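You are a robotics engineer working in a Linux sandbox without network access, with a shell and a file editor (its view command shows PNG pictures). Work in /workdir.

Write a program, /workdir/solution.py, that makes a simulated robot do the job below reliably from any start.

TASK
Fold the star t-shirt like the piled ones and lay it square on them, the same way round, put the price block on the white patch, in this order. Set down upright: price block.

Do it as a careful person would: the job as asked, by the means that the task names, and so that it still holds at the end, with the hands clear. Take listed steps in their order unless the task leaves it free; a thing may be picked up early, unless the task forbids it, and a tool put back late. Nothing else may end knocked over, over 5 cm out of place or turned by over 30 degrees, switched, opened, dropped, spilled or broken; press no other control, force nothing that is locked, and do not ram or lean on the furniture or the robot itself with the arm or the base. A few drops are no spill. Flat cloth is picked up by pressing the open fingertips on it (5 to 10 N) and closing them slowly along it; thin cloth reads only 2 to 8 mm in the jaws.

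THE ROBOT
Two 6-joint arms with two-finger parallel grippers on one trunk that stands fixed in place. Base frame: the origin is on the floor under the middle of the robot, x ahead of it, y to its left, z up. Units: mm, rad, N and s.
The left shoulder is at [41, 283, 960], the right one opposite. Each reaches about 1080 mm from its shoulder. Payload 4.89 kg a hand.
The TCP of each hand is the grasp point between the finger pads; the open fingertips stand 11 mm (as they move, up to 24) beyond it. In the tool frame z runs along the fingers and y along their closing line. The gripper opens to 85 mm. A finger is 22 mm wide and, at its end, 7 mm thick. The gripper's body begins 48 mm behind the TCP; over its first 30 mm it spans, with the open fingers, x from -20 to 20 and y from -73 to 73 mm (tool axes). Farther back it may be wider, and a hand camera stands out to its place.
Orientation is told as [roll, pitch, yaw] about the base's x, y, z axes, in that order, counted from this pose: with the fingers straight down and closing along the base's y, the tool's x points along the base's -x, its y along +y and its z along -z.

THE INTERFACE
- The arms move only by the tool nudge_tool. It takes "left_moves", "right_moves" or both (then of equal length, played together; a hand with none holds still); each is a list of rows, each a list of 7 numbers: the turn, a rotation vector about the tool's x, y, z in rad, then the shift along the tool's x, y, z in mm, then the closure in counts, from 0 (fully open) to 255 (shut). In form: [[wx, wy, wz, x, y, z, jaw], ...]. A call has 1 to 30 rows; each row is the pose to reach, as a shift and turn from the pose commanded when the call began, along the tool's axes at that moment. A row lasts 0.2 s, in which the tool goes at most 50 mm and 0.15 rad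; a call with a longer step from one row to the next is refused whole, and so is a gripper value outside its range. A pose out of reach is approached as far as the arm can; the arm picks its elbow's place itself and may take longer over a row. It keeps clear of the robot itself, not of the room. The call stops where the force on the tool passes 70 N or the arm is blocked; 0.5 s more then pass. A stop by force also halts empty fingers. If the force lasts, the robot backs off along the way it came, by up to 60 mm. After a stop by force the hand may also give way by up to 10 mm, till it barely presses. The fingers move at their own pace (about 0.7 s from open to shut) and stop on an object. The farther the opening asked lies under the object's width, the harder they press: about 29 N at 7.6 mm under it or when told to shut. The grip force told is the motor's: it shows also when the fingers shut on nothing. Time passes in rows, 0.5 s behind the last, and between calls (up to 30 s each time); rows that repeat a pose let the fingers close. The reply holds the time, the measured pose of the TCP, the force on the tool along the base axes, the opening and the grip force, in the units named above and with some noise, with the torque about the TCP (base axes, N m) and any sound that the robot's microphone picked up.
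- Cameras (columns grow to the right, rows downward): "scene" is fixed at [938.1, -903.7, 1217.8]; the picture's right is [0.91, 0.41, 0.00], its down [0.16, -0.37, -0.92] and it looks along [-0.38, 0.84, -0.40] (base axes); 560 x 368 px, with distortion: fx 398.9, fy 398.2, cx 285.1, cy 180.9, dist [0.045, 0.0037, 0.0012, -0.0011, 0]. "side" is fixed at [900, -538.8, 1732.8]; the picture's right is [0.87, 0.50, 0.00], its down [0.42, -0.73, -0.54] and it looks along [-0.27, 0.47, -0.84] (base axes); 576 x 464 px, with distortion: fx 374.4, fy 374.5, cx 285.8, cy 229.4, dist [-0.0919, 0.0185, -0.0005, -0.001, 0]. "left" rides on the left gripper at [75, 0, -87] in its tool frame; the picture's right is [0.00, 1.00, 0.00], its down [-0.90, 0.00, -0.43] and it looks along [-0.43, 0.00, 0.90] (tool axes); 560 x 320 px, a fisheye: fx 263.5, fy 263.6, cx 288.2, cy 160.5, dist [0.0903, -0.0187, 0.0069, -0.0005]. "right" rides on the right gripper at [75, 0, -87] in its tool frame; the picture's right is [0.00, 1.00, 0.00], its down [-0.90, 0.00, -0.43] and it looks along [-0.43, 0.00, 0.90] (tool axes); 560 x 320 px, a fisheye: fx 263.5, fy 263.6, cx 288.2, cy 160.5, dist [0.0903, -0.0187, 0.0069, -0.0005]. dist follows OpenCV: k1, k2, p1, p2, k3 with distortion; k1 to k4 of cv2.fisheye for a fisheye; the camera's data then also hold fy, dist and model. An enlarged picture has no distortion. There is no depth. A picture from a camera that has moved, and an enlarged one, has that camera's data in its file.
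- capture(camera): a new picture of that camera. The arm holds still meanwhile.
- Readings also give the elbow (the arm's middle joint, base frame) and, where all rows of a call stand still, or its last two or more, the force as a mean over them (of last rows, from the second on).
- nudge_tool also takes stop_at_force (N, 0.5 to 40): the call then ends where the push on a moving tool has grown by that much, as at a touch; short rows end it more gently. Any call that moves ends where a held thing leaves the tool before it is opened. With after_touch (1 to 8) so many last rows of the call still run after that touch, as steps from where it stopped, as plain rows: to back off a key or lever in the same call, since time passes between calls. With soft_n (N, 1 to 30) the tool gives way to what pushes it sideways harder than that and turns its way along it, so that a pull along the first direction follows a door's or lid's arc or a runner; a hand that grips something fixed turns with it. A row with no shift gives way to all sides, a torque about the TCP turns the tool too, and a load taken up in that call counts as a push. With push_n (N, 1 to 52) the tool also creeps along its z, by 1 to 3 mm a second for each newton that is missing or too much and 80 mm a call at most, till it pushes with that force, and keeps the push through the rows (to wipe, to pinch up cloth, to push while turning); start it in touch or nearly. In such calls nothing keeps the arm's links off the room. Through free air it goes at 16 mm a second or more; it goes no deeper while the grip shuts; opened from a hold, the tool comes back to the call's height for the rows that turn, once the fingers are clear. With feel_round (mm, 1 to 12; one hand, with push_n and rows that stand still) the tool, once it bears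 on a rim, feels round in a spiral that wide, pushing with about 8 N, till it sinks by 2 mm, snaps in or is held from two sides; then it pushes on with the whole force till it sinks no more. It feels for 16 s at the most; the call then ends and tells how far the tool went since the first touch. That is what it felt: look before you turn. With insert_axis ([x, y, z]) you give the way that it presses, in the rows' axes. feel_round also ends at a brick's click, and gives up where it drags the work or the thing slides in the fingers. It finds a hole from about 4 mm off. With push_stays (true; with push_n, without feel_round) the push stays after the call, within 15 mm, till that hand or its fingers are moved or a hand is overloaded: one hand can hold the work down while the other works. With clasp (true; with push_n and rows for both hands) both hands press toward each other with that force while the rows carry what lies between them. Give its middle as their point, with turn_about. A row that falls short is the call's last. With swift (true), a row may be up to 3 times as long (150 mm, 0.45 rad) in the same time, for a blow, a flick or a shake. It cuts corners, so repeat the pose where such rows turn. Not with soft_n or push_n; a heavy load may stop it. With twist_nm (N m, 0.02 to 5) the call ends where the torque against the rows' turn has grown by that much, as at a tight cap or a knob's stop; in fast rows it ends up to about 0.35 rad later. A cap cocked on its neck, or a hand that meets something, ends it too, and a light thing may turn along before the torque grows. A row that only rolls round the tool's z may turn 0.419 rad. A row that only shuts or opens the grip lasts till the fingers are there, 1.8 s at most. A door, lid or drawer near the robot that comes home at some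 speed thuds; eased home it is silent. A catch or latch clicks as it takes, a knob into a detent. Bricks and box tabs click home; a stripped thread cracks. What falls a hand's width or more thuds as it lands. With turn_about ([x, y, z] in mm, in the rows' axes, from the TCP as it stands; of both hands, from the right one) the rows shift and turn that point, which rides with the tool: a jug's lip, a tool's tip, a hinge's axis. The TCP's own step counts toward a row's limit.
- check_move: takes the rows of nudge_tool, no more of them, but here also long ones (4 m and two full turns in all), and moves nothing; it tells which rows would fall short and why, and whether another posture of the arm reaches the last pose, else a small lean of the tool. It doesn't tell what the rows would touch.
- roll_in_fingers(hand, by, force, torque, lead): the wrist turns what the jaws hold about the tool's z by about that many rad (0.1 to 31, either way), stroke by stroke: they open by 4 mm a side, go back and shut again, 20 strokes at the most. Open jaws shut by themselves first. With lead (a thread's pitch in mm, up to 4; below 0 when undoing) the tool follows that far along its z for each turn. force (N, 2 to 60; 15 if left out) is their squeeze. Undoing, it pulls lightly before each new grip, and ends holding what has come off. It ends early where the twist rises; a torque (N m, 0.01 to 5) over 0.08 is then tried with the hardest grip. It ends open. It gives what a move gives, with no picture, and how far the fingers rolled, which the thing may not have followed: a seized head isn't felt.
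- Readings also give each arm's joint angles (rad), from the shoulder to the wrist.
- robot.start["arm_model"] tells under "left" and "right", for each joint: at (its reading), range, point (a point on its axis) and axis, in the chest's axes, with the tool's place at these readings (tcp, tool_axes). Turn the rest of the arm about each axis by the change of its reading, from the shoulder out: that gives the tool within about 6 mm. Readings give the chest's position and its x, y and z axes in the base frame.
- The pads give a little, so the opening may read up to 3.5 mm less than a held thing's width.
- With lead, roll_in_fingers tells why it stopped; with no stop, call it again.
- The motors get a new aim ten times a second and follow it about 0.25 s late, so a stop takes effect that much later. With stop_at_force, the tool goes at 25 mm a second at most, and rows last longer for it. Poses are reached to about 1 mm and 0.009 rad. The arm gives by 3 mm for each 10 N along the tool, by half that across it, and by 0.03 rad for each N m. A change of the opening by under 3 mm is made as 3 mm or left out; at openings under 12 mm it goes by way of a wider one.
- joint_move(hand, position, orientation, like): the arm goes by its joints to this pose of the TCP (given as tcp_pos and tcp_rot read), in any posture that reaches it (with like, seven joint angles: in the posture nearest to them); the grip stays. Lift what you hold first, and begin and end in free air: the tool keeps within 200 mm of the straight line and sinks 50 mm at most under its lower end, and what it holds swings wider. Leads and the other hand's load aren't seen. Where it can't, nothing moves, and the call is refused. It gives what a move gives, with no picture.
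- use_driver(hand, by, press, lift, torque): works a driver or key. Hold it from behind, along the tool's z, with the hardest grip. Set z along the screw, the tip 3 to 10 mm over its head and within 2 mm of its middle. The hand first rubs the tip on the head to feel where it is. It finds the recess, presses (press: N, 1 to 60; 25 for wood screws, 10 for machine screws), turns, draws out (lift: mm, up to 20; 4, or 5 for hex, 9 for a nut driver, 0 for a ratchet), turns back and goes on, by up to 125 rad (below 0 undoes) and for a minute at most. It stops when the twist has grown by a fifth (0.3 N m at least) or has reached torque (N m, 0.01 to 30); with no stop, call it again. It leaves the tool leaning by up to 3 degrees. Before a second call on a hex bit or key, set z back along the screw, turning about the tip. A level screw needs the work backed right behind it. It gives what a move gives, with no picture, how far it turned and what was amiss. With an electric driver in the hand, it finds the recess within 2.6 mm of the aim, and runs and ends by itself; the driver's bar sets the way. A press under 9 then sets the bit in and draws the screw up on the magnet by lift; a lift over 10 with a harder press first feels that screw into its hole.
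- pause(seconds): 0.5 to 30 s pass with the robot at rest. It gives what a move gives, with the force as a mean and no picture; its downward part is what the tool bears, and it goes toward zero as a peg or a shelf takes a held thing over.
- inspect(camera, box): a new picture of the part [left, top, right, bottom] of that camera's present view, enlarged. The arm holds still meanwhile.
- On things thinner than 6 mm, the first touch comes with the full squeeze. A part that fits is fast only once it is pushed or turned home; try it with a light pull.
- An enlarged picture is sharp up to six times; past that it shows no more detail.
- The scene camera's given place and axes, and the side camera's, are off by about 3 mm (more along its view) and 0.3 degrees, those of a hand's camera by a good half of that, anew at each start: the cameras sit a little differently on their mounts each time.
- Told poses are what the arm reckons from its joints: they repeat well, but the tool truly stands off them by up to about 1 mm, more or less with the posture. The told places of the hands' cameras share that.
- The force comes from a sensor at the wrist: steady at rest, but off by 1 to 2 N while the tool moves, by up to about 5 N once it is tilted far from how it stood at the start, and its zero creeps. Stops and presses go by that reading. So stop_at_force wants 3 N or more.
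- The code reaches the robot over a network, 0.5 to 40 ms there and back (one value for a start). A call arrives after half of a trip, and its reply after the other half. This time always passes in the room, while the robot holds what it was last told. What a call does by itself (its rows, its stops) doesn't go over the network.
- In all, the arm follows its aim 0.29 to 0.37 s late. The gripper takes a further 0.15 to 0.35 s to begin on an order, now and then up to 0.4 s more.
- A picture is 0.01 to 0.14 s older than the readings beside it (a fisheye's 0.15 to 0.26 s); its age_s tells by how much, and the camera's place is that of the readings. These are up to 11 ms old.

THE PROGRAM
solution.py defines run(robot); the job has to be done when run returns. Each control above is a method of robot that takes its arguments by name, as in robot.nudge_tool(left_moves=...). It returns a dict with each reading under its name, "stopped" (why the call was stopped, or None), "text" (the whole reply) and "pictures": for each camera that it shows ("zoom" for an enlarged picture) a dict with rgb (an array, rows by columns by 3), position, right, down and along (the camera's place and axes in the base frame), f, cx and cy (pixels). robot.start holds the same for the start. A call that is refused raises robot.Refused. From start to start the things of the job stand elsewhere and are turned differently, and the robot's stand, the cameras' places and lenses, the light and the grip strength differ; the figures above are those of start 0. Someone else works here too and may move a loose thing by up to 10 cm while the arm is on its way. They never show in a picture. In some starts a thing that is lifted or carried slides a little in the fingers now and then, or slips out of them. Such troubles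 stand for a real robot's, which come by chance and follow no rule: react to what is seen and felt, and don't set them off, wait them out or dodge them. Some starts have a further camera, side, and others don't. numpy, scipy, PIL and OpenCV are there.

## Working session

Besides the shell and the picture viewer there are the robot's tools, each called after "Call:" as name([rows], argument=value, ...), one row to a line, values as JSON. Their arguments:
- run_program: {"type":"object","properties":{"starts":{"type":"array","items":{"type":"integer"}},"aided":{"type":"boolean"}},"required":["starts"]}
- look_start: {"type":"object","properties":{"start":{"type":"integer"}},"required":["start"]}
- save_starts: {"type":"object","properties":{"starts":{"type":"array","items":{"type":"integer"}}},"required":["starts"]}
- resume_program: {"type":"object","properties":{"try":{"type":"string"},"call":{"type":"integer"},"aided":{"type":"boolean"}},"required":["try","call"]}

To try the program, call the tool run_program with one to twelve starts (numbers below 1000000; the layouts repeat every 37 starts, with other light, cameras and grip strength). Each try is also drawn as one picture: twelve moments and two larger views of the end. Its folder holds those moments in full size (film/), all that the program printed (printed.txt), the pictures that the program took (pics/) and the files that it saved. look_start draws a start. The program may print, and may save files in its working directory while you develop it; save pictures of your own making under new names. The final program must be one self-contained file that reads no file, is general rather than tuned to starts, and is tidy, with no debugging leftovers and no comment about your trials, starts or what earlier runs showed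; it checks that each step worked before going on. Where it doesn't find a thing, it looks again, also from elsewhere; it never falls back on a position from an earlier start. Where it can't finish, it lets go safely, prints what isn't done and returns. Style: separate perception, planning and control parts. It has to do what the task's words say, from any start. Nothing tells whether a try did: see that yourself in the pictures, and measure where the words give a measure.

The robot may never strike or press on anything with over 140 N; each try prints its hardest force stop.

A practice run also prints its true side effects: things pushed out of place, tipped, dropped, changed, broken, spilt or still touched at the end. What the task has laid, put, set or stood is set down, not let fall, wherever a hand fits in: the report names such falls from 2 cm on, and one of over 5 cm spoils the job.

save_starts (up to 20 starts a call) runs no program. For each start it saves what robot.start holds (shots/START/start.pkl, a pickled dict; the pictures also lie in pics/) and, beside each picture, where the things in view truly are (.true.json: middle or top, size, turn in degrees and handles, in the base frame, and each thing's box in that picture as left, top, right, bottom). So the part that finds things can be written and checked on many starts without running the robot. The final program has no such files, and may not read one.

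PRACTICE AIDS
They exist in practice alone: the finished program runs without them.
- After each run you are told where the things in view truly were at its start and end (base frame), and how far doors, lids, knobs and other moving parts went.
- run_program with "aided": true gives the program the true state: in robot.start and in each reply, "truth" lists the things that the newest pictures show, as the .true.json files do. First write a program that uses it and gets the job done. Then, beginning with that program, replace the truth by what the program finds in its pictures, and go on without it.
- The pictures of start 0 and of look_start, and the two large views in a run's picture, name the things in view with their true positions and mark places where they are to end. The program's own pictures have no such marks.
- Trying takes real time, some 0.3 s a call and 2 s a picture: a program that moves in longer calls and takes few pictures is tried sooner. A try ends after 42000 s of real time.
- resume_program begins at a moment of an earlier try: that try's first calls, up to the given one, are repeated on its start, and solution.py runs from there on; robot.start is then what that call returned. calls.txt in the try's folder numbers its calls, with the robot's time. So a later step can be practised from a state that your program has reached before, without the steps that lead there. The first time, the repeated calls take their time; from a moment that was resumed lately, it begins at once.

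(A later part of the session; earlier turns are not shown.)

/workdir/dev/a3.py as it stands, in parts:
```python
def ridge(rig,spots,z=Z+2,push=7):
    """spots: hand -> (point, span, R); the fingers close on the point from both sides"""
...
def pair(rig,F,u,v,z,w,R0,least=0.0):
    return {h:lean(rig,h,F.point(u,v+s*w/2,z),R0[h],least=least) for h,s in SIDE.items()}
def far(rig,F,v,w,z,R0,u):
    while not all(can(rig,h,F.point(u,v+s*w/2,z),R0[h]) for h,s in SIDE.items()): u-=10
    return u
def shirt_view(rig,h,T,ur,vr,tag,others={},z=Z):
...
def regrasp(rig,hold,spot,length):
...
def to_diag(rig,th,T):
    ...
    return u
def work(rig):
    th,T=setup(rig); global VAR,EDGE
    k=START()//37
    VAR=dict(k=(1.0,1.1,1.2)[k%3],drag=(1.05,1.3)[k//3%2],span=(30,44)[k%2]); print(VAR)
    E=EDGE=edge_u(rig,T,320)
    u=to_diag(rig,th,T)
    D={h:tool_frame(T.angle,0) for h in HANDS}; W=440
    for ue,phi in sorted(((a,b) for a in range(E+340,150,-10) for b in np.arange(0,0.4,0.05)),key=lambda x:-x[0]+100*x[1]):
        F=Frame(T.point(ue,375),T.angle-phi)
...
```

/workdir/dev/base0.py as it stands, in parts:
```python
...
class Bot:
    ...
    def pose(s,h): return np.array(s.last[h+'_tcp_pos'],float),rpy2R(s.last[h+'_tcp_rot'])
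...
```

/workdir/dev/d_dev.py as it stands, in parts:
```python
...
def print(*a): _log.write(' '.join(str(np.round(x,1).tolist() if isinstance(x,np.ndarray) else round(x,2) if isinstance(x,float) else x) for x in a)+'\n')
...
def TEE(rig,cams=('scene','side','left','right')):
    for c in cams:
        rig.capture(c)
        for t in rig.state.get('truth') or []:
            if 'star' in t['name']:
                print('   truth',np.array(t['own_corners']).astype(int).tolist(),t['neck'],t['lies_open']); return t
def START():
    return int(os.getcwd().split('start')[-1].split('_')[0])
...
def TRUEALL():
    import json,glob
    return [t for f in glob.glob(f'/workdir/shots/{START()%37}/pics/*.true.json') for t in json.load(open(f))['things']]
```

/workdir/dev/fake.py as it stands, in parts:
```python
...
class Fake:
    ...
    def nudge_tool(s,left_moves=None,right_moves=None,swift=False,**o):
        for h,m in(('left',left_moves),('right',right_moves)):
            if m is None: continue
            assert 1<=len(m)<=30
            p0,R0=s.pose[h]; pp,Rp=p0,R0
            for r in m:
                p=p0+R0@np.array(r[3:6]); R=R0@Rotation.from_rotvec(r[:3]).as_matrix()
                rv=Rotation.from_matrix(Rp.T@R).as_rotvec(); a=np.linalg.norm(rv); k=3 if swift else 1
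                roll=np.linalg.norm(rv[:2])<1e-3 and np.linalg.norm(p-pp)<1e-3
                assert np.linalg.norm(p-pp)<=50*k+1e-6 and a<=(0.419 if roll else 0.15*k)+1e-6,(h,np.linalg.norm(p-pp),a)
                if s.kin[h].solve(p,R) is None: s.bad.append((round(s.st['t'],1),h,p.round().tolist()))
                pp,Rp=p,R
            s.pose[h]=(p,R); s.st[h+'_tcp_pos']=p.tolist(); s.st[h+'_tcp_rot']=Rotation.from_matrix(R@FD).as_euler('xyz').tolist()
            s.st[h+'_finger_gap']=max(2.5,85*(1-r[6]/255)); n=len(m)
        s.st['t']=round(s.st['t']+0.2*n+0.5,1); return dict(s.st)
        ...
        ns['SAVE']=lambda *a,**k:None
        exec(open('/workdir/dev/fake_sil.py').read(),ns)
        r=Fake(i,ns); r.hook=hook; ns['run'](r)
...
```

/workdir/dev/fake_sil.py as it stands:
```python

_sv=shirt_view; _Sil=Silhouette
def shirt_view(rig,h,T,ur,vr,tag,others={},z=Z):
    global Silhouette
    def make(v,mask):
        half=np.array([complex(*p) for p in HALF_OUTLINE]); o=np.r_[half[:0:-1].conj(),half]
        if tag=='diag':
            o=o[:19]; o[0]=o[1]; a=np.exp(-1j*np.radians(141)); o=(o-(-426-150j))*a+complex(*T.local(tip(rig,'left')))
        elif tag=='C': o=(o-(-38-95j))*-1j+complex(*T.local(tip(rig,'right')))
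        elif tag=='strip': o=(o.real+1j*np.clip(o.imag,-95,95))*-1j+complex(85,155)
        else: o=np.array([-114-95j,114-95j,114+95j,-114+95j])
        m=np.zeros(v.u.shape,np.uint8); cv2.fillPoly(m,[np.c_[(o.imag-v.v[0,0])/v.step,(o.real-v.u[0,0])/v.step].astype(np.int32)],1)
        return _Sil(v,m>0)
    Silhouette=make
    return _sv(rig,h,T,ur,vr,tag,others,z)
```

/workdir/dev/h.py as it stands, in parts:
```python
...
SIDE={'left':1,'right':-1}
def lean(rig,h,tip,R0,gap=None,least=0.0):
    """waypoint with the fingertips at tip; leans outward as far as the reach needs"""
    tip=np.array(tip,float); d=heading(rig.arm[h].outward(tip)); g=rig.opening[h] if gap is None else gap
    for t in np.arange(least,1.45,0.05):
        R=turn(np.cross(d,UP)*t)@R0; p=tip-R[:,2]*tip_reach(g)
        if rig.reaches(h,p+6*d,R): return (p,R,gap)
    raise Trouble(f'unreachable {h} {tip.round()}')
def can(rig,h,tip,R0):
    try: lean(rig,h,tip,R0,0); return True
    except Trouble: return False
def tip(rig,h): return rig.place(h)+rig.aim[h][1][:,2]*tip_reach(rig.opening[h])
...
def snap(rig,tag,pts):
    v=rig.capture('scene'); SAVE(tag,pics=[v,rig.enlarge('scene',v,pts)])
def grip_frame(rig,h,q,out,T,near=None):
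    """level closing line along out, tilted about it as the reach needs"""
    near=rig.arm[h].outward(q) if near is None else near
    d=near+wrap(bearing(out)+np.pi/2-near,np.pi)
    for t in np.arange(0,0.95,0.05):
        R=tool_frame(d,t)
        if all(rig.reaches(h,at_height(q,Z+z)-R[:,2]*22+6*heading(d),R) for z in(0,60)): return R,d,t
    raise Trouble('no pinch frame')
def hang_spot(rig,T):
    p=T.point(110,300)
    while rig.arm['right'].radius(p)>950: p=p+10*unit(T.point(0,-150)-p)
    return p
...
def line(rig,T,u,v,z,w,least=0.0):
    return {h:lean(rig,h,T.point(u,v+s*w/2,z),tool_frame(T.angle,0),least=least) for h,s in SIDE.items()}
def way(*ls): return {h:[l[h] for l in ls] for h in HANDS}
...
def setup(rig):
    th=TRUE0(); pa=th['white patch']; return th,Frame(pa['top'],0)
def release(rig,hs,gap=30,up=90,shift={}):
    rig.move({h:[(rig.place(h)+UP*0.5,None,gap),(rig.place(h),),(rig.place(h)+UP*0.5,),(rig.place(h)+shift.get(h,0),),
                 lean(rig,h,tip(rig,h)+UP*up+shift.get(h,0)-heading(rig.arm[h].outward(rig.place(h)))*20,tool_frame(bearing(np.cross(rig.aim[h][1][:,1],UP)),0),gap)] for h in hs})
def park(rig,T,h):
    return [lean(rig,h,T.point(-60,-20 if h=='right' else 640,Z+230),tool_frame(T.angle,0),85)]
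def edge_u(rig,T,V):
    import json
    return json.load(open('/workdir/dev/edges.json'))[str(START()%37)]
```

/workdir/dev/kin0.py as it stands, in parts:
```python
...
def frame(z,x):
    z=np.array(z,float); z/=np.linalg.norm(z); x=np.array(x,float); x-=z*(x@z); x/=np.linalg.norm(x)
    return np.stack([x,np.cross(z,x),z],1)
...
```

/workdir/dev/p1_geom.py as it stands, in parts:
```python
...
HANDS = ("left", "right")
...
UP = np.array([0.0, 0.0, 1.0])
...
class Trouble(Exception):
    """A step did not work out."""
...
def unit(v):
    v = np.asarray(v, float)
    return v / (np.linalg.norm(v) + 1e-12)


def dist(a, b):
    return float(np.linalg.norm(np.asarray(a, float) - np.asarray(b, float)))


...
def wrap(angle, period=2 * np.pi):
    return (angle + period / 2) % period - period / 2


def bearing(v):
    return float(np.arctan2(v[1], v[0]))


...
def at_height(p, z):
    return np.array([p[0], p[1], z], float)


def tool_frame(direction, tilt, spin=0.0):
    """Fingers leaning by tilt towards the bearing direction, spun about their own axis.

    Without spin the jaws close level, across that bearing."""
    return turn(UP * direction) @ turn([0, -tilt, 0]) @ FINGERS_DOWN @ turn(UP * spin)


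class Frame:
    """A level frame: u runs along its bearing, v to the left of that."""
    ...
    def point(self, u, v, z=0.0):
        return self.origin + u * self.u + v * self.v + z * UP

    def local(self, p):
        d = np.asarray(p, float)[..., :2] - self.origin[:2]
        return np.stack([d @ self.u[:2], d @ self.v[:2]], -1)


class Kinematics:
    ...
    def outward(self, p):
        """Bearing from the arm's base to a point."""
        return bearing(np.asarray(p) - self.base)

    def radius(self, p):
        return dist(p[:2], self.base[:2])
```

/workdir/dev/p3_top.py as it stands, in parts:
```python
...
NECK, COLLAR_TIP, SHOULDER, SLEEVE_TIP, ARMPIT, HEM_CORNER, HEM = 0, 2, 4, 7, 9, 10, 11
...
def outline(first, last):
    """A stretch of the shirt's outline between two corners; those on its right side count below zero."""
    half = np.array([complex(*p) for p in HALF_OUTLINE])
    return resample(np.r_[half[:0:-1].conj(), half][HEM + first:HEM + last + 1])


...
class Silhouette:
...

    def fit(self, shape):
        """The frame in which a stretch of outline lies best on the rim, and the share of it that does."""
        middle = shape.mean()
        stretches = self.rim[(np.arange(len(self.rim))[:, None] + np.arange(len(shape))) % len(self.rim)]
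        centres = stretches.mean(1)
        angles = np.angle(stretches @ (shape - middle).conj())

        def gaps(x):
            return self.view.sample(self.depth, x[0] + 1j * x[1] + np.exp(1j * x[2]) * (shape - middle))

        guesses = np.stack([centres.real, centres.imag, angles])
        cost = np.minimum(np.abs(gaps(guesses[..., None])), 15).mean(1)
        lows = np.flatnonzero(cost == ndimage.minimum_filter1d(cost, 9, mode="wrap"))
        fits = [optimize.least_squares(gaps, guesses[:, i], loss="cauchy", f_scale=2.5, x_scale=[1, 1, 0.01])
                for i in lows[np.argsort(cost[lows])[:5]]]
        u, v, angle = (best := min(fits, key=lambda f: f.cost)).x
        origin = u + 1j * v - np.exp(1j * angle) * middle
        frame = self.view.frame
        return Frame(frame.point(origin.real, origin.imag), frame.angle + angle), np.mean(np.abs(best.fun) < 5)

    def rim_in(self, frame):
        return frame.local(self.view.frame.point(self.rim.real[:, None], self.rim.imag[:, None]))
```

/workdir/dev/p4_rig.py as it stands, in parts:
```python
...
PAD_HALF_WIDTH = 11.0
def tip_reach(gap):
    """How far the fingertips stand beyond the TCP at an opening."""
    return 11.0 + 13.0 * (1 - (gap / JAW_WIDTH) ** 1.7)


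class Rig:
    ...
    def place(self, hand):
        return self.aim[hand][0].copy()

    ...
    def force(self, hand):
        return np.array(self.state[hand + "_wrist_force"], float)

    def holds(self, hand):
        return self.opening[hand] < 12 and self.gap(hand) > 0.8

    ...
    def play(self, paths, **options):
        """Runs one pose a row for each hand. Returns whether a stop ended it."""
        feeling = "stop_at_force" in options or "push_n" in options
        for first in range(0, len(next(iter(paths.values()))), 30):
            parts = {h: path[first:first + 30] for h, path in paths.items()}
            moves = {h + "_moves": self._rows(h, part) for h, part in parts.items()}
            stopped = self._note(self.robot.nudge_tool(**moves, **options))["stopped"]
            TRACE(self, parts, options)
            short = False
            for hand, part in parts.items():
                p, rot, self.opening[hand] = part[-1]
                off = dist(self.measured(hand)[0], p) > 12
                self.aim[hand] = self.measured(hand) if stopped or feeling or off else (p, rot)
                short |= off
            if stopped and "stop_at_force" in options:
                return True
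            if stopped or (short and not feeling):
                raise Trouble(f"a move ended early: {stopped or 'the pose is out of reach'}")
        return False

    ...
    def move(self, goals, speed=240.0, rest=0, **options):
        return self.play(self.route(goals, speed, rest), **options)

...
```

View /workdir/tmp/s.jpg

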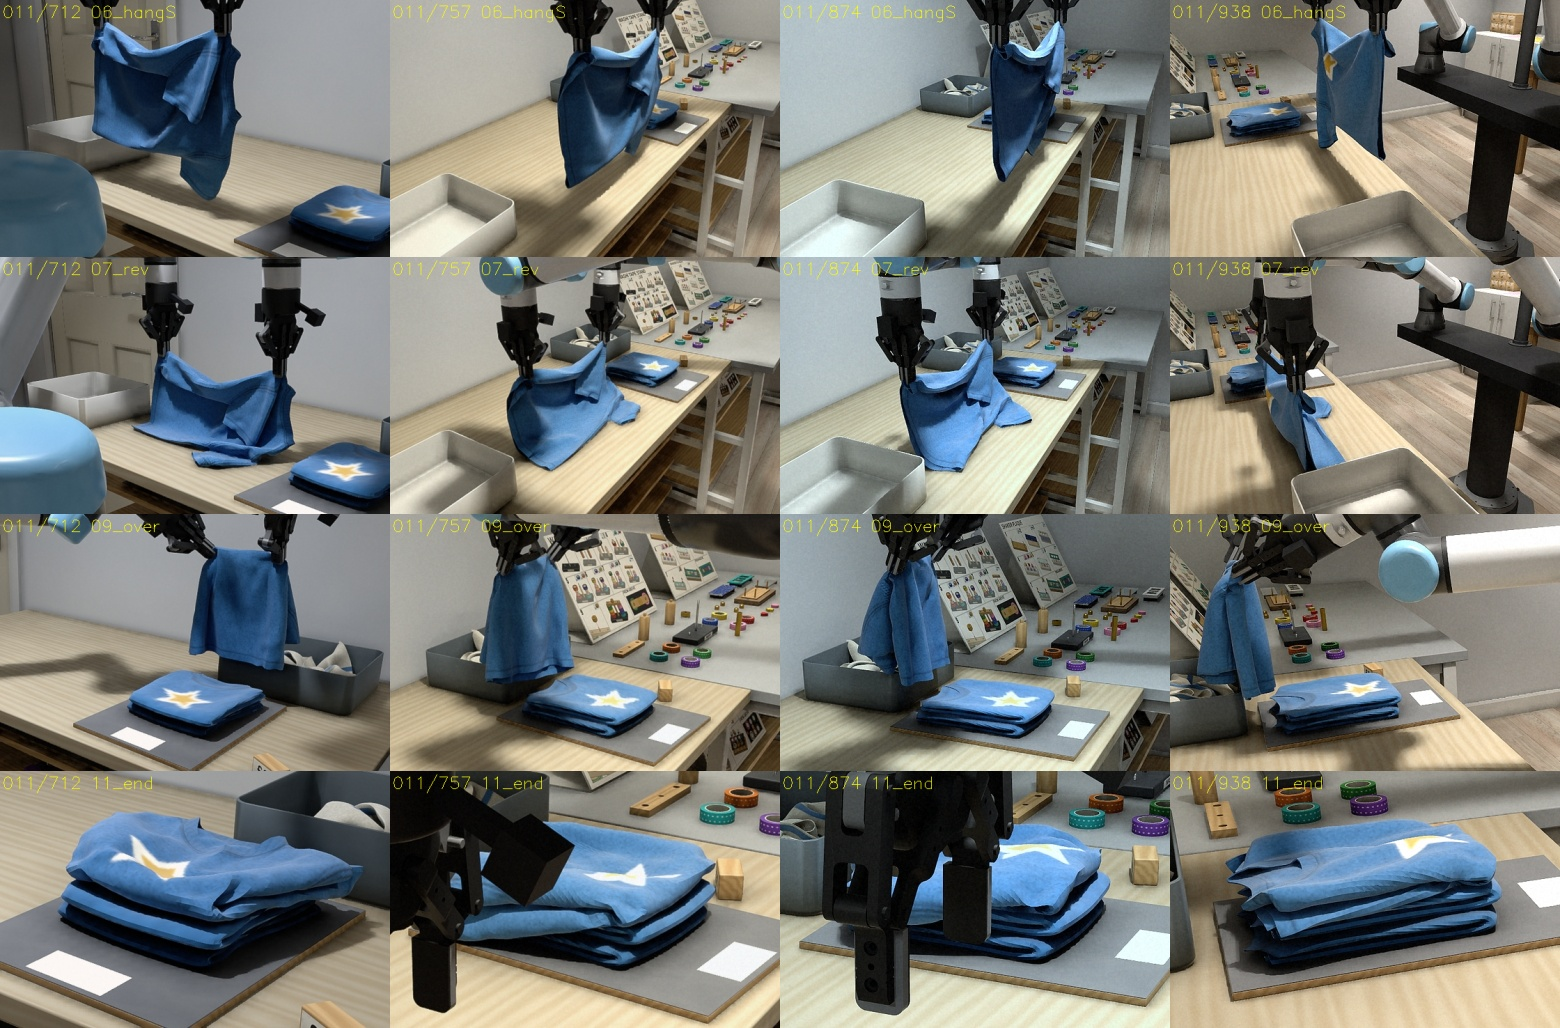

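```bash
cd /workdir; python3 - <<'E'
s=open('dev/p3_top.py').read()
s=s.replace('''    def fit(self, shape):
        """The frame in which a stretch of outline lies best on the rim, and the share of it that does."""''','''    def fit(self, shape, about=0.0, within=np.pi):
        """The frame in which a stretch of outline lies best on the rim, and the share of it that does.

        The frame's bearing is sought within that much of the bearing about."""''')
s=s.replace('''        lows = np.flatnonzero''','''        cost += 15 * (np.abs(wrap(angles + self.view.frame.angle - about)) > within)
        lows = np.flatnonzero''')
open('dev/p3_top.py','w').write(s)
a=open('dev/a3.py').read()
open('dev/h2.py','w').write(a[:a.index('def work(rig)')])
s=open('dev/fake_sil.py').read()
s=s.replace("complex(85,155)","complex(85,215)").replace("        else: o=","        elif tag=='packet': o=(np.maximum(o.real,-229)+1j*np.clip(o.imag,-95,95))*1j+complex(85,365)\n        else: o=")
open('dev/fake_sil.py','w').write(s)
E
cat > dev/a4.py <<'E'
def tighten(rig,most,force=3.5):
    e=unit(tip(rig,'left')-tip(rig,'right')); w=dist(tip(rig,'left'),tip(rig,'right')); f0=rig.force('left')
    st=rig.move({'left':[(rig.place('left')+e*(most-w),)]},speed=25,stop_at_force=force)
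    W=dist(tip(rig,'left'),tip(rig,'right')); print('tight',st,w,W,(rig.force('left')-f0)@e); return W
def back_off(rig,gap=22,back=35,up=100):
    p={h:rig.aim[h] for h in HANDS}
    rig.move({h:[(q+UP*0.5,None,gap),(q,),(q+UP*0.5,),(q-R[:,2]*back,),lean(rig,h,q-R[:,2]*(back-24)+UP*up,R,gap)] for h,(q,R) in p.items()},speed=150)
def edge_pinch(rig,spots,z,push=7):
    """spots: hand -> (anchor, out, span, R); the inner finger stays at the anchor"""
    def tcp(s,gap,lift=0):
        q,out,g,R=s
        return at_height(q+out*gap/2,z+lift)-R[:,2]*tip_reach(gap)+UP*PAD_HALF_WIDTH*abs(R[2,0])*0.8
    rig.move({h:[(tcp(s,s[2],70),s[3],s[2])] for h,s in spots.items()})
    rig.move({h:[(tcp(s,s[2],14),),(tcp(s,s[2],0),)] for h,s in spots.items()})
    fr=[1,1,1,0.8,0.6,0.42,0.28,0,0,0,0]
    rig.play({h:[(rig.place(h)+tcp(s,s[2]*f)-tcp(s,s[2]),s[3],s[2]*f) for f in fr] for h,s in spots.items()},push_n=push)
    for h in spots:
        if not rig.holds(h): raise Trouble('empty '+h)
def strip_frame(sil,T,about):
    (c,size,ang)=cv2.minAreaRect(np.c_[sil.rim.real,sil.rim.imag].astype(np.float32))
    S=Frame(T.point(*c),about+wrap(np.radians(ang)+T.angle-about,np.pi/2))
    S=Frame(S.point(sil.rim_in(S)[:,0].max(),0),S.angle); r=sil.rim_in(S)
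    def edges(a): b=r[abs(r[:,0]-a)<10,1]; return np.array([b.min(),b.max()])
    return S,r,edges
def work(rig):
    th,T=setup(rig); global VAR,EDGE
    k=START()//37
    VAR=dict(skew=(10,30)[k//2%2],low=k%2,grip=k%3); print(VAR)
    E=EDGE=edge_u(rig,T,320)
    u=to_diag(rig,th,T); W=440
    pts=[T.point(a,b,Z+c) for a in(-60,300) for b in(130,660) for c in(0,380)]
    for ue,phi in sorted(((a,b) for a in range(E+310,150,-10) for b in np.arange(0,0.4,0.05)),key=lambda x:-x[0]+100*x[1]):
        F=Frame(T.point(ue,375),T.angle-phi); D={h:tool_frame(F.angle,0) for h in HANDS}
        if all(rig.arm[h].radius(F.point(0,s*W/2))<1065 and can(rig,h,F.point(0,s*W/2,Z+25),D[h]) for h,s in SIDE.items()): break
    for attempt in range(3):
        rig.move(way(line(rig,T,u,355,Z+390,400,0.8),pair(rig,F,-335,0,Z+355,420,D,0.4)),rest=2); W=tighten(rig,475)-3; TEE(rig); snap(rig,'hangD',pts)
        rig.move(way(pair(rig,F,-325,0,Z+290,W,D,0.3),pair(rig,F,-85,0,Z+70,W,D,0.2),pair(rig,F,0,0,Z+25,W,D,0.2)),speed=200)
        release(rig,['right'],45)
        sil,t=shirt_view(rig,'right',T,(-70,270),(140,580),'diag')
        S,q=sil.fit(outline(-ARMPIT,SHOULDER)); print('fit',q,sil.fit(outline(-SHOULDER,ARMPIT))[1],T.local(S.origin),np.degrees(S.angle-T.angle),S.local(np.array(t['own_corners']+[t['neck']])))
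        if q>0.8: break
        spot=hang_spot(rig,T); rad=tool_frame(rig.arm['left'].outward(spot),0)
        rig.move({'right':park(rig,T,'right')})
        rig.move({'left':[lean(rig,'left',tip(rig,'left')+UP*250-T.u*40,rad,least=0.6),lean(rig,'left',at_height(spot,Z+580),rad,least=1.2)]})
        regrasp(rig,'left',spot,450)
    q=S.point(-38,-95); print('shoulder',T.local(q),E)
    d=T.angle+wrap(S.angle+np.pi-T.angle)
    ridge(rig,{'right':(q,30,tool_frame(d,0))})
    W=dist(tip(rig,'left'),tip(rig,'right'))-4; print('W',W); V=190+385/2
    D={'left':tool_frame(T.angle,0),'right':tool_frame(T.angle+np.pi/2,0)}
    um=far(rig,T,V,410,Z+300,D,E+350); print('um',um)
    F=Frame((tip(rig,'left')+tip(rig,'right'))/2,bearing(tip(rig,'left')-tip(rig,'right'))-np.pi/2)
    rig.move(way(pair(rig,F,0,0,Z+150,W,{'left':D['left'],'right':tool_frame(d,0)},0.2),pair(rig,T,um-60,V,Z+360,W,D,0.5),pair(rig,T,um,V,Z+350,360,D,0.6)),rest=2)
    W=tighten(rig,415)-2; TEE(rig); snap(rig,'hangC',pts)
    rig.move(way(pair(rig,T,um,V,Z+310,W,D,0.6),pair(rig,T,E+95,V,Z+70,W,D,0.4),pair(rig,T,E+10,V,Z+22,W,D,0.2)),speed=200)
    release(rig,['left'],45)
    sil,t=shirt_view(rig,'left',T,(-60,330),(150,620),'C')
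    S,q=sil.fit(outline(ARMPIT,HEM),T.angle-np.pi/2,0.5); S2,q2=sil.fit(outline(-COLLAR_TIP,HEM))
    print('fit',q,q2,T.local(S.origin),T.local(S2.origin),np.degrees(S.angle-T.angle),S.local(np.array(t['own_corners']+[t['neck']])),'R',S.local(tip(rig,'right')))
    r=sil.rim_in(S); r=r[(abs(r[:,1]+93)<10)&(r[:,0]<-330)]; a=r[:,0].min()+2 if len(r) else -440
    q=S.point(a+14,-93); print('hem',a,T.local(q))
    ridge(rig,{'left':(q,30,tool_frame(T.angle+wrap(S.angle+np.pi-T.angle),0))})
    W=dist(tip(rig,'left'),tip(rig,'right'))-3; print('W',W); V=445
    D={'left':tool_frame(T.angle+np.pi/2,0),'right':tool_frame(T.angle+np.pi/2,0)}
    ur=min(175,far(rig,T,V,390,Z+178,D,230)-VAR['skew']); u0=ur-170; print('ur',ur)
    def at(u,z,w,skew=0,least=0.0): return {h:lean(rig,h,T.point(u+skew*(h=='right'),V+s*w/2,Z+z),D[h],least=least) for h,s in SIDE.items()}
    sk=VAR['skew']
    rig.move(way(pair(rig,T,20,400,Z+120,W,D),at(u0+20,345,W,sk),at(u0,345,360,sk)),rest=2); W=tighten(rig,410)-1; TEE(rig); snap(rig,'hangS',pts)
    rig.move(way(at(u0,335,W,sk),at(ur,178,W,sk)),speed=150,rest=1); TEE(rig); snap(rig,'rev',pts)
    ue=ur-200
    rig.move(way(at(ur-15,175,W,sk*0.6),at(ue+20,28,W,0,0.5),at(ue,14,W,0,0.6)),speed=150)
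    back_off(rig)
    sil,t=shirt_view(rig,'left',T,(-50,220),(190,650),'strip',others={'right':park(rig,T,'right')})
    S,r,edges=strip_frame(sil,T,T.angle-np.pi/2)
    print('strip size',np.ptp(r[:,0]),'ang',np.degrees(S.angle-T.angle),'edges',[edges(a).round().tolist() for a in(-45,-130,-222,-320,-405)],'truth',S.local(np.array(t['own_corners']+[t['neck']])),'ue',ue)
    mid=r[:,0].min()/2-8; lo,hi=edges(mid); qs={'left':S.point(mid,hi-16),'right':S.point(mid,lo+16)}; d=S.angle+np.pi/2
    def tilts(qs,S):
        tl=grip_frame(rig,'left',qs['left'],S.u,T,near=T.angle)[2]
        return {'left':tl,'right':max(tl+0.35,grip_frame(rig,'right',qs['right'],S.u,T,near=T.angle)[2])}
    tilt=tilts(qs,S); g=36
    rig.move({'left':[lean(rig,'left',at_height(qs['left']+T.v*60,Z+160),tool_frame(d,tilt['left']),g)]})
    ridge(rig,{h:(qs[h],g,tool_frame(d,tilt[h])) for h in HANDS},z=Z+6)
    def along(a,z): return {h:lean(rig,h,qs[h]+S.u*a+UP*(Z+z),tool_frame(d,tilt[h])) for h in HANDS}
    end=T.local(qs['left'])[1]-150; print('roll end',end)
    rig.move(way(along(0,90),along(-60,150)),speed=150); TEE(rig); snap(rig,'up',pts)
    rig.move(way(*([along(30,70),along(end-60,55)] if VAR['low'] else [along(end-170,150),along(end-40,45)]),along(end,18)),speed=150)
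    back_off(rig,24,30)
    sil,t=shirt_view(rig,'left',T,(-50,200),(135,430),'packet',others={'right':park(rig,T,'right')})
    S,r,edges=strip_frame(sil,T,T.angle+np.pi/2); Lp=np.ptp(r[:,0])
    print('packet size',Lp,'ang',np.degrees(S.angle-T.angle),'edges',[edges(a).round().tolist() for a in(-45,-120,-200)],'truth',S.local(np.array(t['own_corners']+[t['neck']])))
    lo,hi=edges(-50); d=S.angle-np.pi/2; g=(40,52,44)[VAR['grip']]; qs={}; outs={}
    for h,b in(('left',lo+17),('right',hi-17)):
        a=r[abs(r[:,1]-b)<11,0].max(); outs[h]=S.u; qs[h]=S.point(a+5-g,b)
        if VAR['grip']==2: outs[h]=unit(S.u*0.85+np.sign(b)*S.v*0.5); qs[h]=S.point(a+8,b+np.sign(b)*12)-outs[h]*g
    tilt=tilts(qs,S); ds={h:d+wrap(bearing(outs[h])-S.angle) for h in HANDS}; print('grip',[S.local(q) for q in qs.values()])
    rig.move({'left':[lean(rig,'left',at_height(qs['left']+T.v*60,Z+160),tool_frame(ds['left'],tilt['left']),g)]})
    edge_pinch(rig,{h:(qs[h],outs[h],g,tool_frame(ds[h],tilt[h])) for h in HANDS},Z+7)
    W=dist(*qs.values()); m=(qs['left']+qs['right'])/2; free=Lp+S.local(m)[0]; off=S.local(m)[1]-edges(-120).mean(); print('W',W,'free',free,'off',off)
    pile=max((x for x in TRUEALL() if x['name'].startswith('folded')),key=lambda x:x['centre'][2]); P=Frame(pile['centre'],T.angle+wrap(np.radians(pile['yaw']+90)-T.angle,np.pi)); top=790
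    def held(F,u,z,least=0.0,s=1): return pair(rig,F,u,0,z,W,{h:tool_frame(F.angle+np.pi/2+ds[h]-d,tilt[h]*(1-s)+0.15*s*(h=='right')) for h in HANDS},least)
    a0=S.angle-np.pi; rows=[held(Frame(m,a0),u,Z+z,s=0) for u,z in((10,50),(70,170),(80,free+70))]; m=Frame(m,a0).point(80,0)
    for s in np.arange(1,7)/6: rows.append(held(Frame(m+s*(P.point(-120,40)-m),a0+s*wrap(P.angle-a0)),0,top+free+30,s=s))
    rig.move(way(*rows,held(P,-125,top+free+20)),speed=200,rest=3); TEE(rig)
    pts=[P.point(a,b,Z+c) for a in(-160,130) for b in(-130,130) for c in(0,330)]; snap(rig,'over',pts)
    n=-114+free; D={h:tool_frame(P.angle+np.pi/2,0) for h in HANDS}; n2=far(rig,P,0,W,top+25,D,n); print('end at',n,n2); n=n2
    rig.move(way(held(P,-125,top+free-8),held(P,n-25,top+42),held(P,n,top+25)),speed=150); TEE(rig); snap(rig,'laid',pts)
    back_off(rig,26,45)
    sil,t=shirt_view(rig,'right',P,(-140,140),(-120,120),'piled',z=top+10,others={'left':park(rig,T,'left')}); print('piled',P.local(np.array(t['corners'])),[(x['centre'],x['yaw']) for x in rig.state['truth'] if 'folded' in x['name']],pile['centre'])
    snap(rig,'end',[P.point(a,b,Z+c) for a in(-130,130) for b in(-110,110) for c in(0,80)])
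E
python3 - <<'E'
s=open('/workdir/dev/fake.py').read()
if 'stop_at_force' not in s:
    s=s.replace("            p0,R0=s.pose[h]; pp,Rp=p0,R0\n","            p0,R0=s.pose[h]; pp,Rp=p0,R0\n            if 'stop_at_force' in o: m=m[:max(1,len(m)//2)]\n")
    open('/workdir/dev/fake.py','w').write(s)
E
dev/build.sh p1_geom.py p2_cam.py p3_top.py p4_rig.py d_dev.py h.py h2.py a4.py; S=$(python3 -c "
L=[2,9,17,4,11,23,5,13,25,7,16,26]; print(*[l+37*(30+i) for i,l in enumerate(L)])"); echo $S; python3 dev/fake.py $S; for s in $S; do grep -h -E "^ur|roll end|end at" tmp/fake/x_start$s/log.txt | tr '\n' ' '; echo; done
```

```text
built
1112 1156 1201 1225 1269 1318 1337 1382 1431 1450 1496 1543
1112 t 119.1 bad 0 [] 
1156 t 119.1 bad 0 [] 
1201 t 119.9 bad 0 [] 
1225 t 118.9 bad 0 [] 
1269 t 119.7 bad 0 [] 
1318 t 120.3 bad 0 [] 
1337 t 118.9 bad 0 [] 
1382 t 118.5 bad 0 [] 
1431 t 120.1 bad 0 [] 
1450 t 119.1 bad 0 [] 
1496 t 119.3 bad 0 [] 
1543 t 119.3 bad 0 [] 
ur 175 roll end 292.98 end at 68.33 68.33 
ur 175 roll end 292.98 end at 56.33 56.33 
ur 175 roll end 292.98 end at 73.41 73.41 
ur 175 roll end 292.98 end at 68.33 68.33 
ur 175 roll end 292.98 end at 56.33 56.33 
ur 175 roll end 292.98 end at 73.41 73.41 
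ur 175 roll end 292.98 end at 68.33 68.33 
ur 175 roll end 292.98 end at 56.33 56.33 
ur 175 roll end 292.98 end at 73.41 73.41 
ur 175 roll end 292.98 end at 68.33 68.33 
ur 175 roll end 292.98 end at 56.33 56.33 
ur 175 roll end 292.98 end at 73.41 73.41 
```

Call:
run_program(starts=[1112,1156,1201,1225,1269,1318,1337,1382,1431,1450,1496,1543], aided=true)

```text
start 1112: the program ran to its end; ended at 156 s after 92 calls; force stops 0; side effects: none; picture: runs/012_start1112/film.png
truly, at the start (base frame, mm): blue star t-shirt middle [855.0, 419.0, 778.0], its own corners (two of the hem, then the upper outer ends) [[791.0, 395.0, 746.0], [843.0, 414.0, 745.0], [914.0, 341.0, 745.0], [771.0, 475.0, 749.0]], the middle of its top edge [940.0, 446.0, 745.0], 21% lying open; price block middle [712.0, -428.0, 755.0], turned 123.0 degrees; white patch top [654.0, -197.0, 748.0], turned -92.0 degrees; white tub middle [850.0, 414.0, 780.0], turned -70.0 degrees; folded blue t-shirt middle [826.0, -209.0, 779.0], turned -91.0 degrees; black stall board middle [792.0, -203.0, 744.0], turned -92.0 degrees
truly, at the end (base frame, mm): blue star t-shirt middle [760.0, -134.0, 786.0], its own corners (two of the hem, then the upper outer ends) [[861.0, -125.0, 797.0], [893.0, -279.0, 806.0], [712.0, -86.0, 804.0], [672.0, -81.0, 794.0]], the middle of its top edge [709.0, -38.0, 754.0], 34% lying open; price block middle [712.0, -428.0, 755.0], turned 123.0 degrees; white patch top [654.0, -197.0, 748.0], turned -92.0 degrees; folded blue t-shirt middle [827.0, -209.0, 779.0], turned -91.0 degrees; folded blue t-shirt middle [836.0, -207.0, 758.0], turned -94.0 degrees; black stall board middle [792.0, -203.0, 744.0], turned -92.0 degrees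; white tub middle [852.0, 592.0, 780.0], turned -89.0 degrees

start 1156: the program ran to its end; ended at 103 s after 60 calls; force stops 1, the hardest at 102 N; side effects: tee tub is still touched; fair tee is still touched; picture: runs/012_start1156/film.png
truly, at the start (base frame, mm): blue star t-shirt middle [674.0, 297.0, 778.0], its own corners (two of the hem, then the upper outer ends) [[607.0, 312.0, 746.0], [662.0, 299.0, 745.0], [681.0, 199.0, 745.0], [634.0, 389.0, 749.0]], the middle of its top edge [760.0, 273.0, 745.0], 21% lying open; price block middle [586.0, -536.0, 755.0], turned 58.0 degrees; white patch top [558.0, -324.0, 748.0], turned -92.0 degrees; folded blue t-shirt middle [730.0, -334.0, 779.0], turned -91.0 degrees; black stall board middle [695.0, -328.0, 744.0], turned -92.0 degrees; folded blue t-shirt middle [740.0, -332.0, 758.0], turned -93.0 degrees; white tub middle [667.0, 295.0, 780.0], turned -102.0 degrees
truly, at the end (base frame, mm): blue star t-shirt middle [641.0, 98.0, 759.0], its own corners (two of the hem, then the upper outer ends) [[674.0, 314.0, 742.0], [593.0, 329.0, 774.0], [684.0, -7.0, 746.0], [617.0, 2.0, 747.0]], the middle of its top edge [640.0, -97.0, 742.0], 43% lying open; price block middle [586.0, -536.0, 755.0], turned 58.0 degrees; white patch top [558.0, -324.0, 748.0], turned -92.0 degrees; white tub middle [661.0, 466.0, 780.0], turned -89.0 degrees; black stall board middle [695.0, -328.0, 744.0], turned -92.0 degrees; folded blue t-shirt middle [730.0, -334.0, 779.0], turned -91.0 degrees; folded blue t-shirt middle [740.0, -332.0, 758.0], turned -93.0 degrees

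start 1201: the program ran to its end; ended at 161 s after 92 calls; force stops 0; side effects: none; picture: runs/012_start1201/film.png
truly, at the start (base frame, mm): blue star t-shirt middle [829.0, 508.0, 778.0], its own corners (two of the hem, then the upper outer ends) [[760.0, 501.0, 746.0], [816.0, 506.0, 745.0], [866.0, 417.0, 745.0], [762.0, 584.0, 749.0]], the middle of its top edge [918.0, 512.0, 745.0], 21% lying open; price block middle [689.0, -299.0, 755.0], turned 116.0 degrees; white patch top [605.0, -115.0, 748.0], turned -94.0 degrees; folded blue t-shirt middle [777.0, -131.0, 779.0], turned -92.0 degrees; black stall board middle [742.0, -124.0, 744.0], turned -94.0 degrees; folded blue t-shirt middle [787.0, -130.0, 758.0], turned -95.0 degrees; white tub middle [823.0, 504.0, 780.0], turned -84.0 degrees
truly, at the end (base frame, mm): blue star t-shirt middle [691.0, -50.0, 781.0], its own corners (two of the hem, then the upper outer ends) [[803.0, -60.0, 795.0], [776.0, -230.0, 792.0], [678.0, 27.0, 767.0], [604.0, 12.0, 777.0]], the middle of its top edge [630.0, 14.0, 742.0], 38% lying open; price block middle [689.0, -299.0, 755.0], turned 116.0 degrees; white patch top [605.0, -115.0, 748.0], turned -94.0 degrees; folded blue t-shirt middle [777.0, -131.0, 779.0], turned -92.0 degrees; folded blue t-shirt middle [787.0, -130.0, 758.0], turned -95.0 degrees; black stall board middle [742.0, -124.0, 744.0], turned -94.0 degrees; white tub middle [804.0, 673.0, 780.0], turned -89.0 degrees; grey tub middle [1049.0, -220.0, 780.0], turned -90.0 degrees; tea towel middle [1054.0, -237.0, 767.0], its own corners [[1030.0, -197.0, 745.0], [1141.0, -202.0, 751.0], [1161.0, -263.0, 824.0], [970.0, -351.0, 752.0]], 23% lying open

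start 1225: the program ran to its end; ended at 57 s after 38 calls; force stops 0; side effects: fair tee is still touched; picture: runs/012_start1225/film.png
truly, at the start (base frame, mm): blue star t-shirt middle [850.0, 315.0, 778.0], its own corners (two of the hem, then the upper outer ends) [[789.0, 283.0, 746.0], [839.0, 309.0, 745.0], [919.0, 246.0, 745.0], [759.0, 360.0, 749.0]], the middle of its top edge [930.0, 353.0, 745.0], 20% lying open; price block middle [784.0, -497.0, 755.0], turned 84.0 degrees; white patch top [699.0, -272.0, 748.0], turned -89.0 degrees; white tub middle [846.0, 309.0, 780.0], turned -62.0 degrees; folded blue t-shirt middle [871.0, -272.0, 779.0], turned -87.0 degrees; black stall board middle [836.0, -268.0, 744.0], turned -89.0 degrees; folded blue t-shirt middle [882.0, -267.0, 758.0], turned -90.0 degrees
truly, at the end (base frame, mm): blue star t-shirt middle [799.0, 42.0, 1102.0], its own corners (two of the hem, then the upper outer ends) [[871.0, 36.0, 1051.0], [760.0, 47.0, 875.0], [804.0, 78.0, 902.0], [795.0, 20.0, 1315.0]], the middle of its top edge [871.0, 11.0, 1129.0], 12% lying open; price block middle [784.0, -497.0, 755.0], turned 84.0 degrees; white patch top [699.0, -272.0, 748.0], turned -89.0 degrees; black stall board middle [836.0, -268.0, 744.0], turned -89.0 degrees

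start 1269: the program ran to its end; ended at 159 s after 92 calls; force stops 0; side effects: none; picture: runs/012_start1269/film.png
truly, at the start (base frame, mm): blue star t-shirt middle [785.0, 418.0, 778.0], its own corners (two of the hem, then the upper outer ends) [[716.0, 420.0, 746.0], [772.0, 418.0, 745.0], [809.0, 323.0, 745.0], [730.0, 502.0, 749.0]], the middle of its top edge [874.0, 409.0, 745.0], 21% lying open; price block middle [631.0, -388.0, 755.0], turned 78.0 degrees; white patch top [562.0, -170.0, 748.0], turned -90.0 degrees; folded blue t-shirt middle [734.0, -175.0, 779.0], turned -89.0 degrees; black stall board middle [699.0, -170.0, 744.0], turned -90.0 degrees; folded blue t-shirt middle [744.0, -171.0, 758.0], turned -91.0 degrees; white tub middle [779.0, 415.0, 780.0], turned -92.0 degrees
truly, at the end (base frame, mm): blue star t-shirt middle [668.0, -101.0, 777.0], its own corners (two of the hem, then the upper outer ends) [[781.0, -66.0, 820.0], [790.0, -285.0, 776.0], [619.0, -19.0, 756.0], [588.0, -19.0, 768.0]], the middle of its top edge [569.0, -16.0, 742.0], 44% lying open; price block middle [631.0, -388.0, 755.0], turned 78.0 degrees; white patch top [562.0, -170.0, 748.0], turned -90.0 degrees; folded blue t-shirt middle [734.0, -175.0, 779.0], turned -89.0 degrees; folded blue t-shirt middle [744.0, -171.0, 758.0], turned -91.0 degrees; black stall board middle [699.0, -170.0, 744.0], turned -90.0 degrees; white tub middle [762.0, 618.0, 780.0], turned -89.0 degrees; grey tub middle [999.0, -270.0, 780.0], turned -90.0 degrees; tea towel middle [1004.0, -287.0, 767.0], its own corners [[980.0, -247.0, 745.0], [1091.0, -252.0, 751.0], [1111.0, -313.0, 824.0], [920.0, -401.0, 752.0]], 23% lying open

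start 1318: the program ran to its end; ended at 163 s after 92 calls; force stops 0; side effects: none; picture: runs/012_start1318/film.png
truly, at the start (base frame, mm): blue star t-shirt middle [758.0, 439.0, 778.0], its own corners (two of the hem, then the upper outer ends) [[690.0, 440.0, 746.0], [746.0, 438.0, 745.0], [784.0, 344.0, 745.0], [701.0, 522.0, 749.0]], the middle of its top edge [847.0, 432.0, 745.0], 21% lying open; price block middle [626.0, -395.0, 755.0], turned 108.0 degrees; white patch top [558.0, -173.0, 748.0], turned -91.0 degrees; folded blue t-shirt middle [730.0, -180.0, 779.0], turned -89.0 degrees; black stall board middle [696.0, -175.0, 744.0], turned -91.0 degrees; white tub middle [752.0, 436.0, 780.0], turned -91.0 degrees; folded blue t-shirt middle [740.0, -177.0, 758.0], turned -92.0 degrees
truly, at the end (base frame, mm): blue star t-shirt middle [667.0, -116.0, 782.0], its own corners (two of the hem, then the upper outer ends) [[798.0, -130.0, 799.0], [801.0, -272.0, 826.0], [627.0, -41.0, 757.0], [565.0, -38.0, 762.0]], the middle of its top edge [581.0, -51.0, 742.0], 40% lying open; price block middle [626.0, -395.0, 755.0], turned 108.0 degrees; white patch top [558.0, -173.0, 748.0], turned -91.0 degrees; folded blue t-shirt middle [730.0, -180.0, 779.0], turned -89.0 degrees; folded blue t-shirt middle [740.0, -177.0, 758.0], turned -92.0 degrees; black stall board middle [696.0, -175.0, 744.0], turned -91.0 degrees; white tub middle [752.0, 615.0, 780.0], turned -90.0 degrees; grey tub middle [999.0, -270.0, 780.0], turned -90.0 degrees; tea towel middle [1004.0, -287.0, 767.0], its own corners [[980.0, -247.0, 745.0], [1091.0, -252.0, 751.0], [1111.0, -313.0, 824.0], [920.0, -401.0, 752.0]], 23% lying open

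start 1337: the program ran to its end; ended at 103 s after 57 calls; force stops 1, the hardest at 110 N; side effects: tee tub is still touched; fair tee is still touched; picture: runs/012_start1337/film.png
truly, at the start (base frame, mm): blue star t-shirt middle [823.0, 370.0, 778.0], its own corners (two of the hem, then the upper outer ends) [[756.0, 386.0, 746.0], [810.0, 372.0, 745.0], [828.0, 272.0, 745.0], [785.0, 463.0, 749.0]], the middle of its top edge [908.0, 345.0, 745.0], 21% lying open; price block middle [764.0, -429.0, 755.0], turned 62.0 degrees; white patch top [705.0, -199.0, 748.0], turned -92.0 degrees; white tub middle [816.0, 368.0, 780.0], turned -104.0 degrees
truly, at the end (base frame, mm): blue star t-shirt middle [778.0, 219.0, 760.0], its own corners (two of the hem, then the upper outer ends) [[782.0, 421.0, 742.0], [729.0, 459.0, 806.0], [817.0, 129.0, 756.0], [757.0, 125.0, 745.0]], the middle of its top edge [776.0, 19.0, 742.0], 46% lying open; price block middle [764.0, -429.0, 755.0], turned 62.0 degrees; white patch top [705.0, -199.0, 748.0], turned -92.0 degrees; white tub middle [814.0, 586.0, 780.0], turned -91.0 degrees; black stall board middle [842.0, -203.0, 744.0], turned -92.0 degrees; folded blue t-shirt middle [877.0, -209.0, 779.0], turned -91.0 degrees; folded blue t-shirt middle [887.0, -207.0, 758.0], turned -93.0 degrees

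start 1382: the program ran to its end; ended at 103 s after 57 calls; force stops 1, the hardest at 107 N; side effects: tee tub is still touched; fair tee is still touched; picture: runs/012_start1382/film.png
truly, at the start (base frame, mm): blue star t-shirt middle [830.0, 491.0, 778.0], its own corners (two of the hem, then the upper outer ends) [[764.0, 471.0, 746.0], [818.0, 487.0, 745.0], [884.0, 409.0, 745.0], [750.0, 553.0, 749.0]], the middle of its top edge [916.0, 512.0, 745.0], 21% lying open; price block middle [772.0, -360.0, 755.0], turned 99.0 degrees; white patch top [712.0, -170.0, 748.0], turned -90.0 degrees; white tub middle [825.0, 486.0, 780.0], turned -73.0 degrees; folded blue t-shirt middle [884.0, -175.0, 779.0], turned -89.0 degrees
truly, at the end (base frame, mm): blue star t-shirt middle [780.0, 263.0, 765.0], its own corners (two of the hem, then the upper outer ends) [[831.0, 481.0, 741.0], [766.0, 480.0, 821.0], [826.0, 157.0, 746.0], [749.0, 167.0, 748.0]], the middle of its top edge [778.0, 70.0, 742.0], 43% lying open; price block middle [772.0, -360.0, 755.0], turned 99.0 degrees; white patch top [712.0, -170.0, 748.0], turned -90.0 degrees; white tub middle [823.0, 614.0, 783.0], turned -92.0 degrees; black stall board middle [849.0, -170.0, 744.0], turned -90.0 degrees; folded blue t-shirt middle [884.0, -175.0, 779.0], turned -89.0 degrees; folded blue t-shirt middle [894.0, -171.0, 758.0], turned -91.0 degrees

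start 1431: the program ran to its end; ended at 107 s after 57 calls; force stops 1, the hardest at 101 N; side effects: tee tub is still touched; fair tee is still touched; picture: runs/012_start1431/film.png
truly, at the start (base frame, mm): blue star t-shirt middle [787.0, 305.0, 778.0], its own corners (two of the hem, then the upper outer ends) [[719.0, 316.0, 746.0], [775.0, 307.0, 745.0], [800.0, 208.0, 745.0], [742.0, 395.0, 749.0]], the middle of its top edge [874.0, 286.0, 745.0], 21% lying open; price block middle [764.0, -478.0, 755.0], turned 77.0 degrees; white patch top [654.0, -236.0, 748.0], turned -93.0 degrees; white tub middle [780.0, 303.0, 780.0], turned -99.0 degrees; folded blue t-shirt middle [826.0, -248.0, 779.0], turned -91.0 degrees; black stall board middle [792.0, -242.0, 744.0], turned -93.0 degrees; folded blue t-shirt middle [836.0, -247.0, 758.0], turned -94.0 degrees
truly, at the end (base frame, mm): blue star t-shirt middle [730.0, 187.0, 761.0], its own corners (two of the hem, then the upper outer ends) [[754.0, 396.0, 742.0], [695.0, 409.0, 806.0], [767.0, 87.0, 748.0], [705.0, 102.0, 745.0]], the middle of its top edge [730.0, -12.0, 742.0], 44% lying open; price block middle [764.0, -478.0, 755.0], turned 77.0 degrees; white patch top [654.0, -236.0, 748.0], turned -93.0 degrees; white tub middle [765.0, 548.0, 780.0], turned -92.0 degrees; black stall board middle [792.0, -242.0, 744.0], turned -93.0 degrees; folded blue t-shirt middle [826.0, -248.0, 779.0], turned -91.0 degrees; folded blue t-shirt middle [836.0, -247.0, 758.0], turned -94.0 degrees

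start 1450: the program ran to its end; ended at 103 s after 60 calls; force stops 1, the hardest at 99 N; side effects: tee tub is still touched; fair tee is still touched; picture: runs/012_start1450/film.png
truly, at the start (base frame, mm): blue star t-shirt middle [743.0, 419.0, 778.0], its own corners (two of the hem, then the upper outer ends) [[674.0, 416.0, 746.0], [730.0, 418.0, 745.0], [774.0, 326.0, 745.0], [682.0, 499.0, 749.0]], the middle of its top edge [832.0, 417.0, 745.0], 21% lying open; price block middle [723.0, -347.0, 755.0], turned 93.0 degrees; white patch top [654.0, -140.0, 748.0], turned -89.0 degrees; white tub middle [737.0, 415.0, 780.0], turned -88.0 degrees; folded blue t-shirt middle [826.0, -141.0, 779.0], turned -88.0 degrees; black stall board middle [791.0, -137.0, 744.0], turned -89.0 degrees; folded blue t-shirt middle [837.0, -136.0, 758.0], turned -90.0 degrees
truly, at the end (base frame, mm): blue star t-shirt middle [729.0, 293.0, 765.0], its own corners (two of the hem, then the upper outer ends) [[752.0, 507.0, 742.0], [703.0, 511.0, 820.0], [769.0, 186.0, 747.0], [709.0, 200.0, 745.0]], the middle of its top edge [727.0, 97.0, 742.0], 42% lying open; price block middle [723.0, -347.0, 755.0], turned 93.0 degrees; white patch top [654.0, -140.0, 748.0], turned -89.0 degrees; white tub middle [752.0, 647.0, 780.0], turned -91.0 degrees; black stall board middle [791.0, -137.0, 744.0], turned -89.0 degrees; folded blue t-shirt middle [826.0, -141.0, 779.0], turned -88.0 degrees; folded blue t-shirt middle [837.0, -136.0, 758.0], turned -90.0 degrees

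start 1496: the program ran to its end; ended at 54 s after 32 calls; force stops 0; side effects: tee tub is still touched; fair tee is still touched; picture: runs/012_start1496/film.png
truly, at the start (base frame, mm): blue star t-shirt middle [779.0, 353.0, 778.0], its own corners (two of the hem, then the upper outer ends) [[716.0, 327.0, 746.0], [768.0, 348.0, 745.0], [841.0, 277.0, 745.0], [694.0, 406.0, 749.0]], the middle of its top edge [864.0, 383.0, 745.0], 21% lying open; price block middle [695.0, -414.0, 755.0], turned 97.0 degrees; white patch top [606.0, -222.0, 748.0], turned -85.0 degrees; white tub middle [775.0, 348.0, 780.0], turned -68.0 degrees; folded blue t-shirt middle [778.0, -214.0, 779.0], turned -84.0 degrees; black stall board middle [743.0, -212.0, 744.0], turned -85.0 degrees; folded blue t-shirt middle [790.0, -205.0, 758.0], turned -87.0 degrees
truly, at the end (base frame, mm): blue star t-shirt middle [808.0, 158.0, 749.0], its own corners (two of the hem, then the upper outer ends) [[719.0, 163.0, 742.0], [848.0, 390.0, 761.0], [619.0, 286.0, 741.0], [915.0, -83.0, 755.0]], the middle of its top edge [700.0, 40.0, 742.0], 64% lying open; price block middle [695.0, -414.0, 755.0], turned 97.0 degrees; white patch top [606.0, -222.0, 748.0], turned -85.0 degrees; white tub middle [777.0, 566.0, 780.0], turned -90.0 degrees

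start 1543: the program ran to its end; ended at 89 s after 45 calls; force stops 0; side effects: fair tee is still touched; picture: runs/012_start1543/film.png
truly, at the start (base frame, mm): blue star t-shirt middle [858.0, 350.0, 778.0], its own corners (two of the hem, then the upper outer ends) [[795.0, 325.0, 746.0], [847.0, 345.0, 745.0], [919.0, 273.0, 745.0], [774.0, 404.0, 749.0]], the middle of its top edge [943.0, 378.0, 745.0], 21% lying open; price block middle [792.0, -475.0, 755.0], turned 105.0 degrees; white patch top [709.0, -247.0, 748.0], turned -89.0 degrees; white tub middle [854.0, 344.0, 780.0], turned -68.0 degrees; black stall board middle [846.0, -245.0, 744.0], turned -89.0 degrees
truly, at the end (base frame, mm): blue star t-shirt middle [783.0, 98.0, 745.0], its own corners (two of the hem, then the upper outer ends) [[927.0, 295.0, 747.0], [647.0, 341.0, 742.0], [770.0, 19.0, 744.0], [991.0, -13.0, 746.0]], the middle of its top edge [745.0, -97.0, 742.0], 81% lying open; price block middle [792.0, -475.0, 755.0], turned 105.0 degrees; white patch top [709.0, -247.0, 748.0], turned -89.0 degrees; black stall board middle [846.0, -245.0, 744.0], turned -89.0 degrees; folded blue t-shirt middle [881.0, -250.0, 779.0], turned -88.0 degrees; folded blue t-shirt middle [891.0, -245.0, 758.0], turned -91.0 degrees
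```

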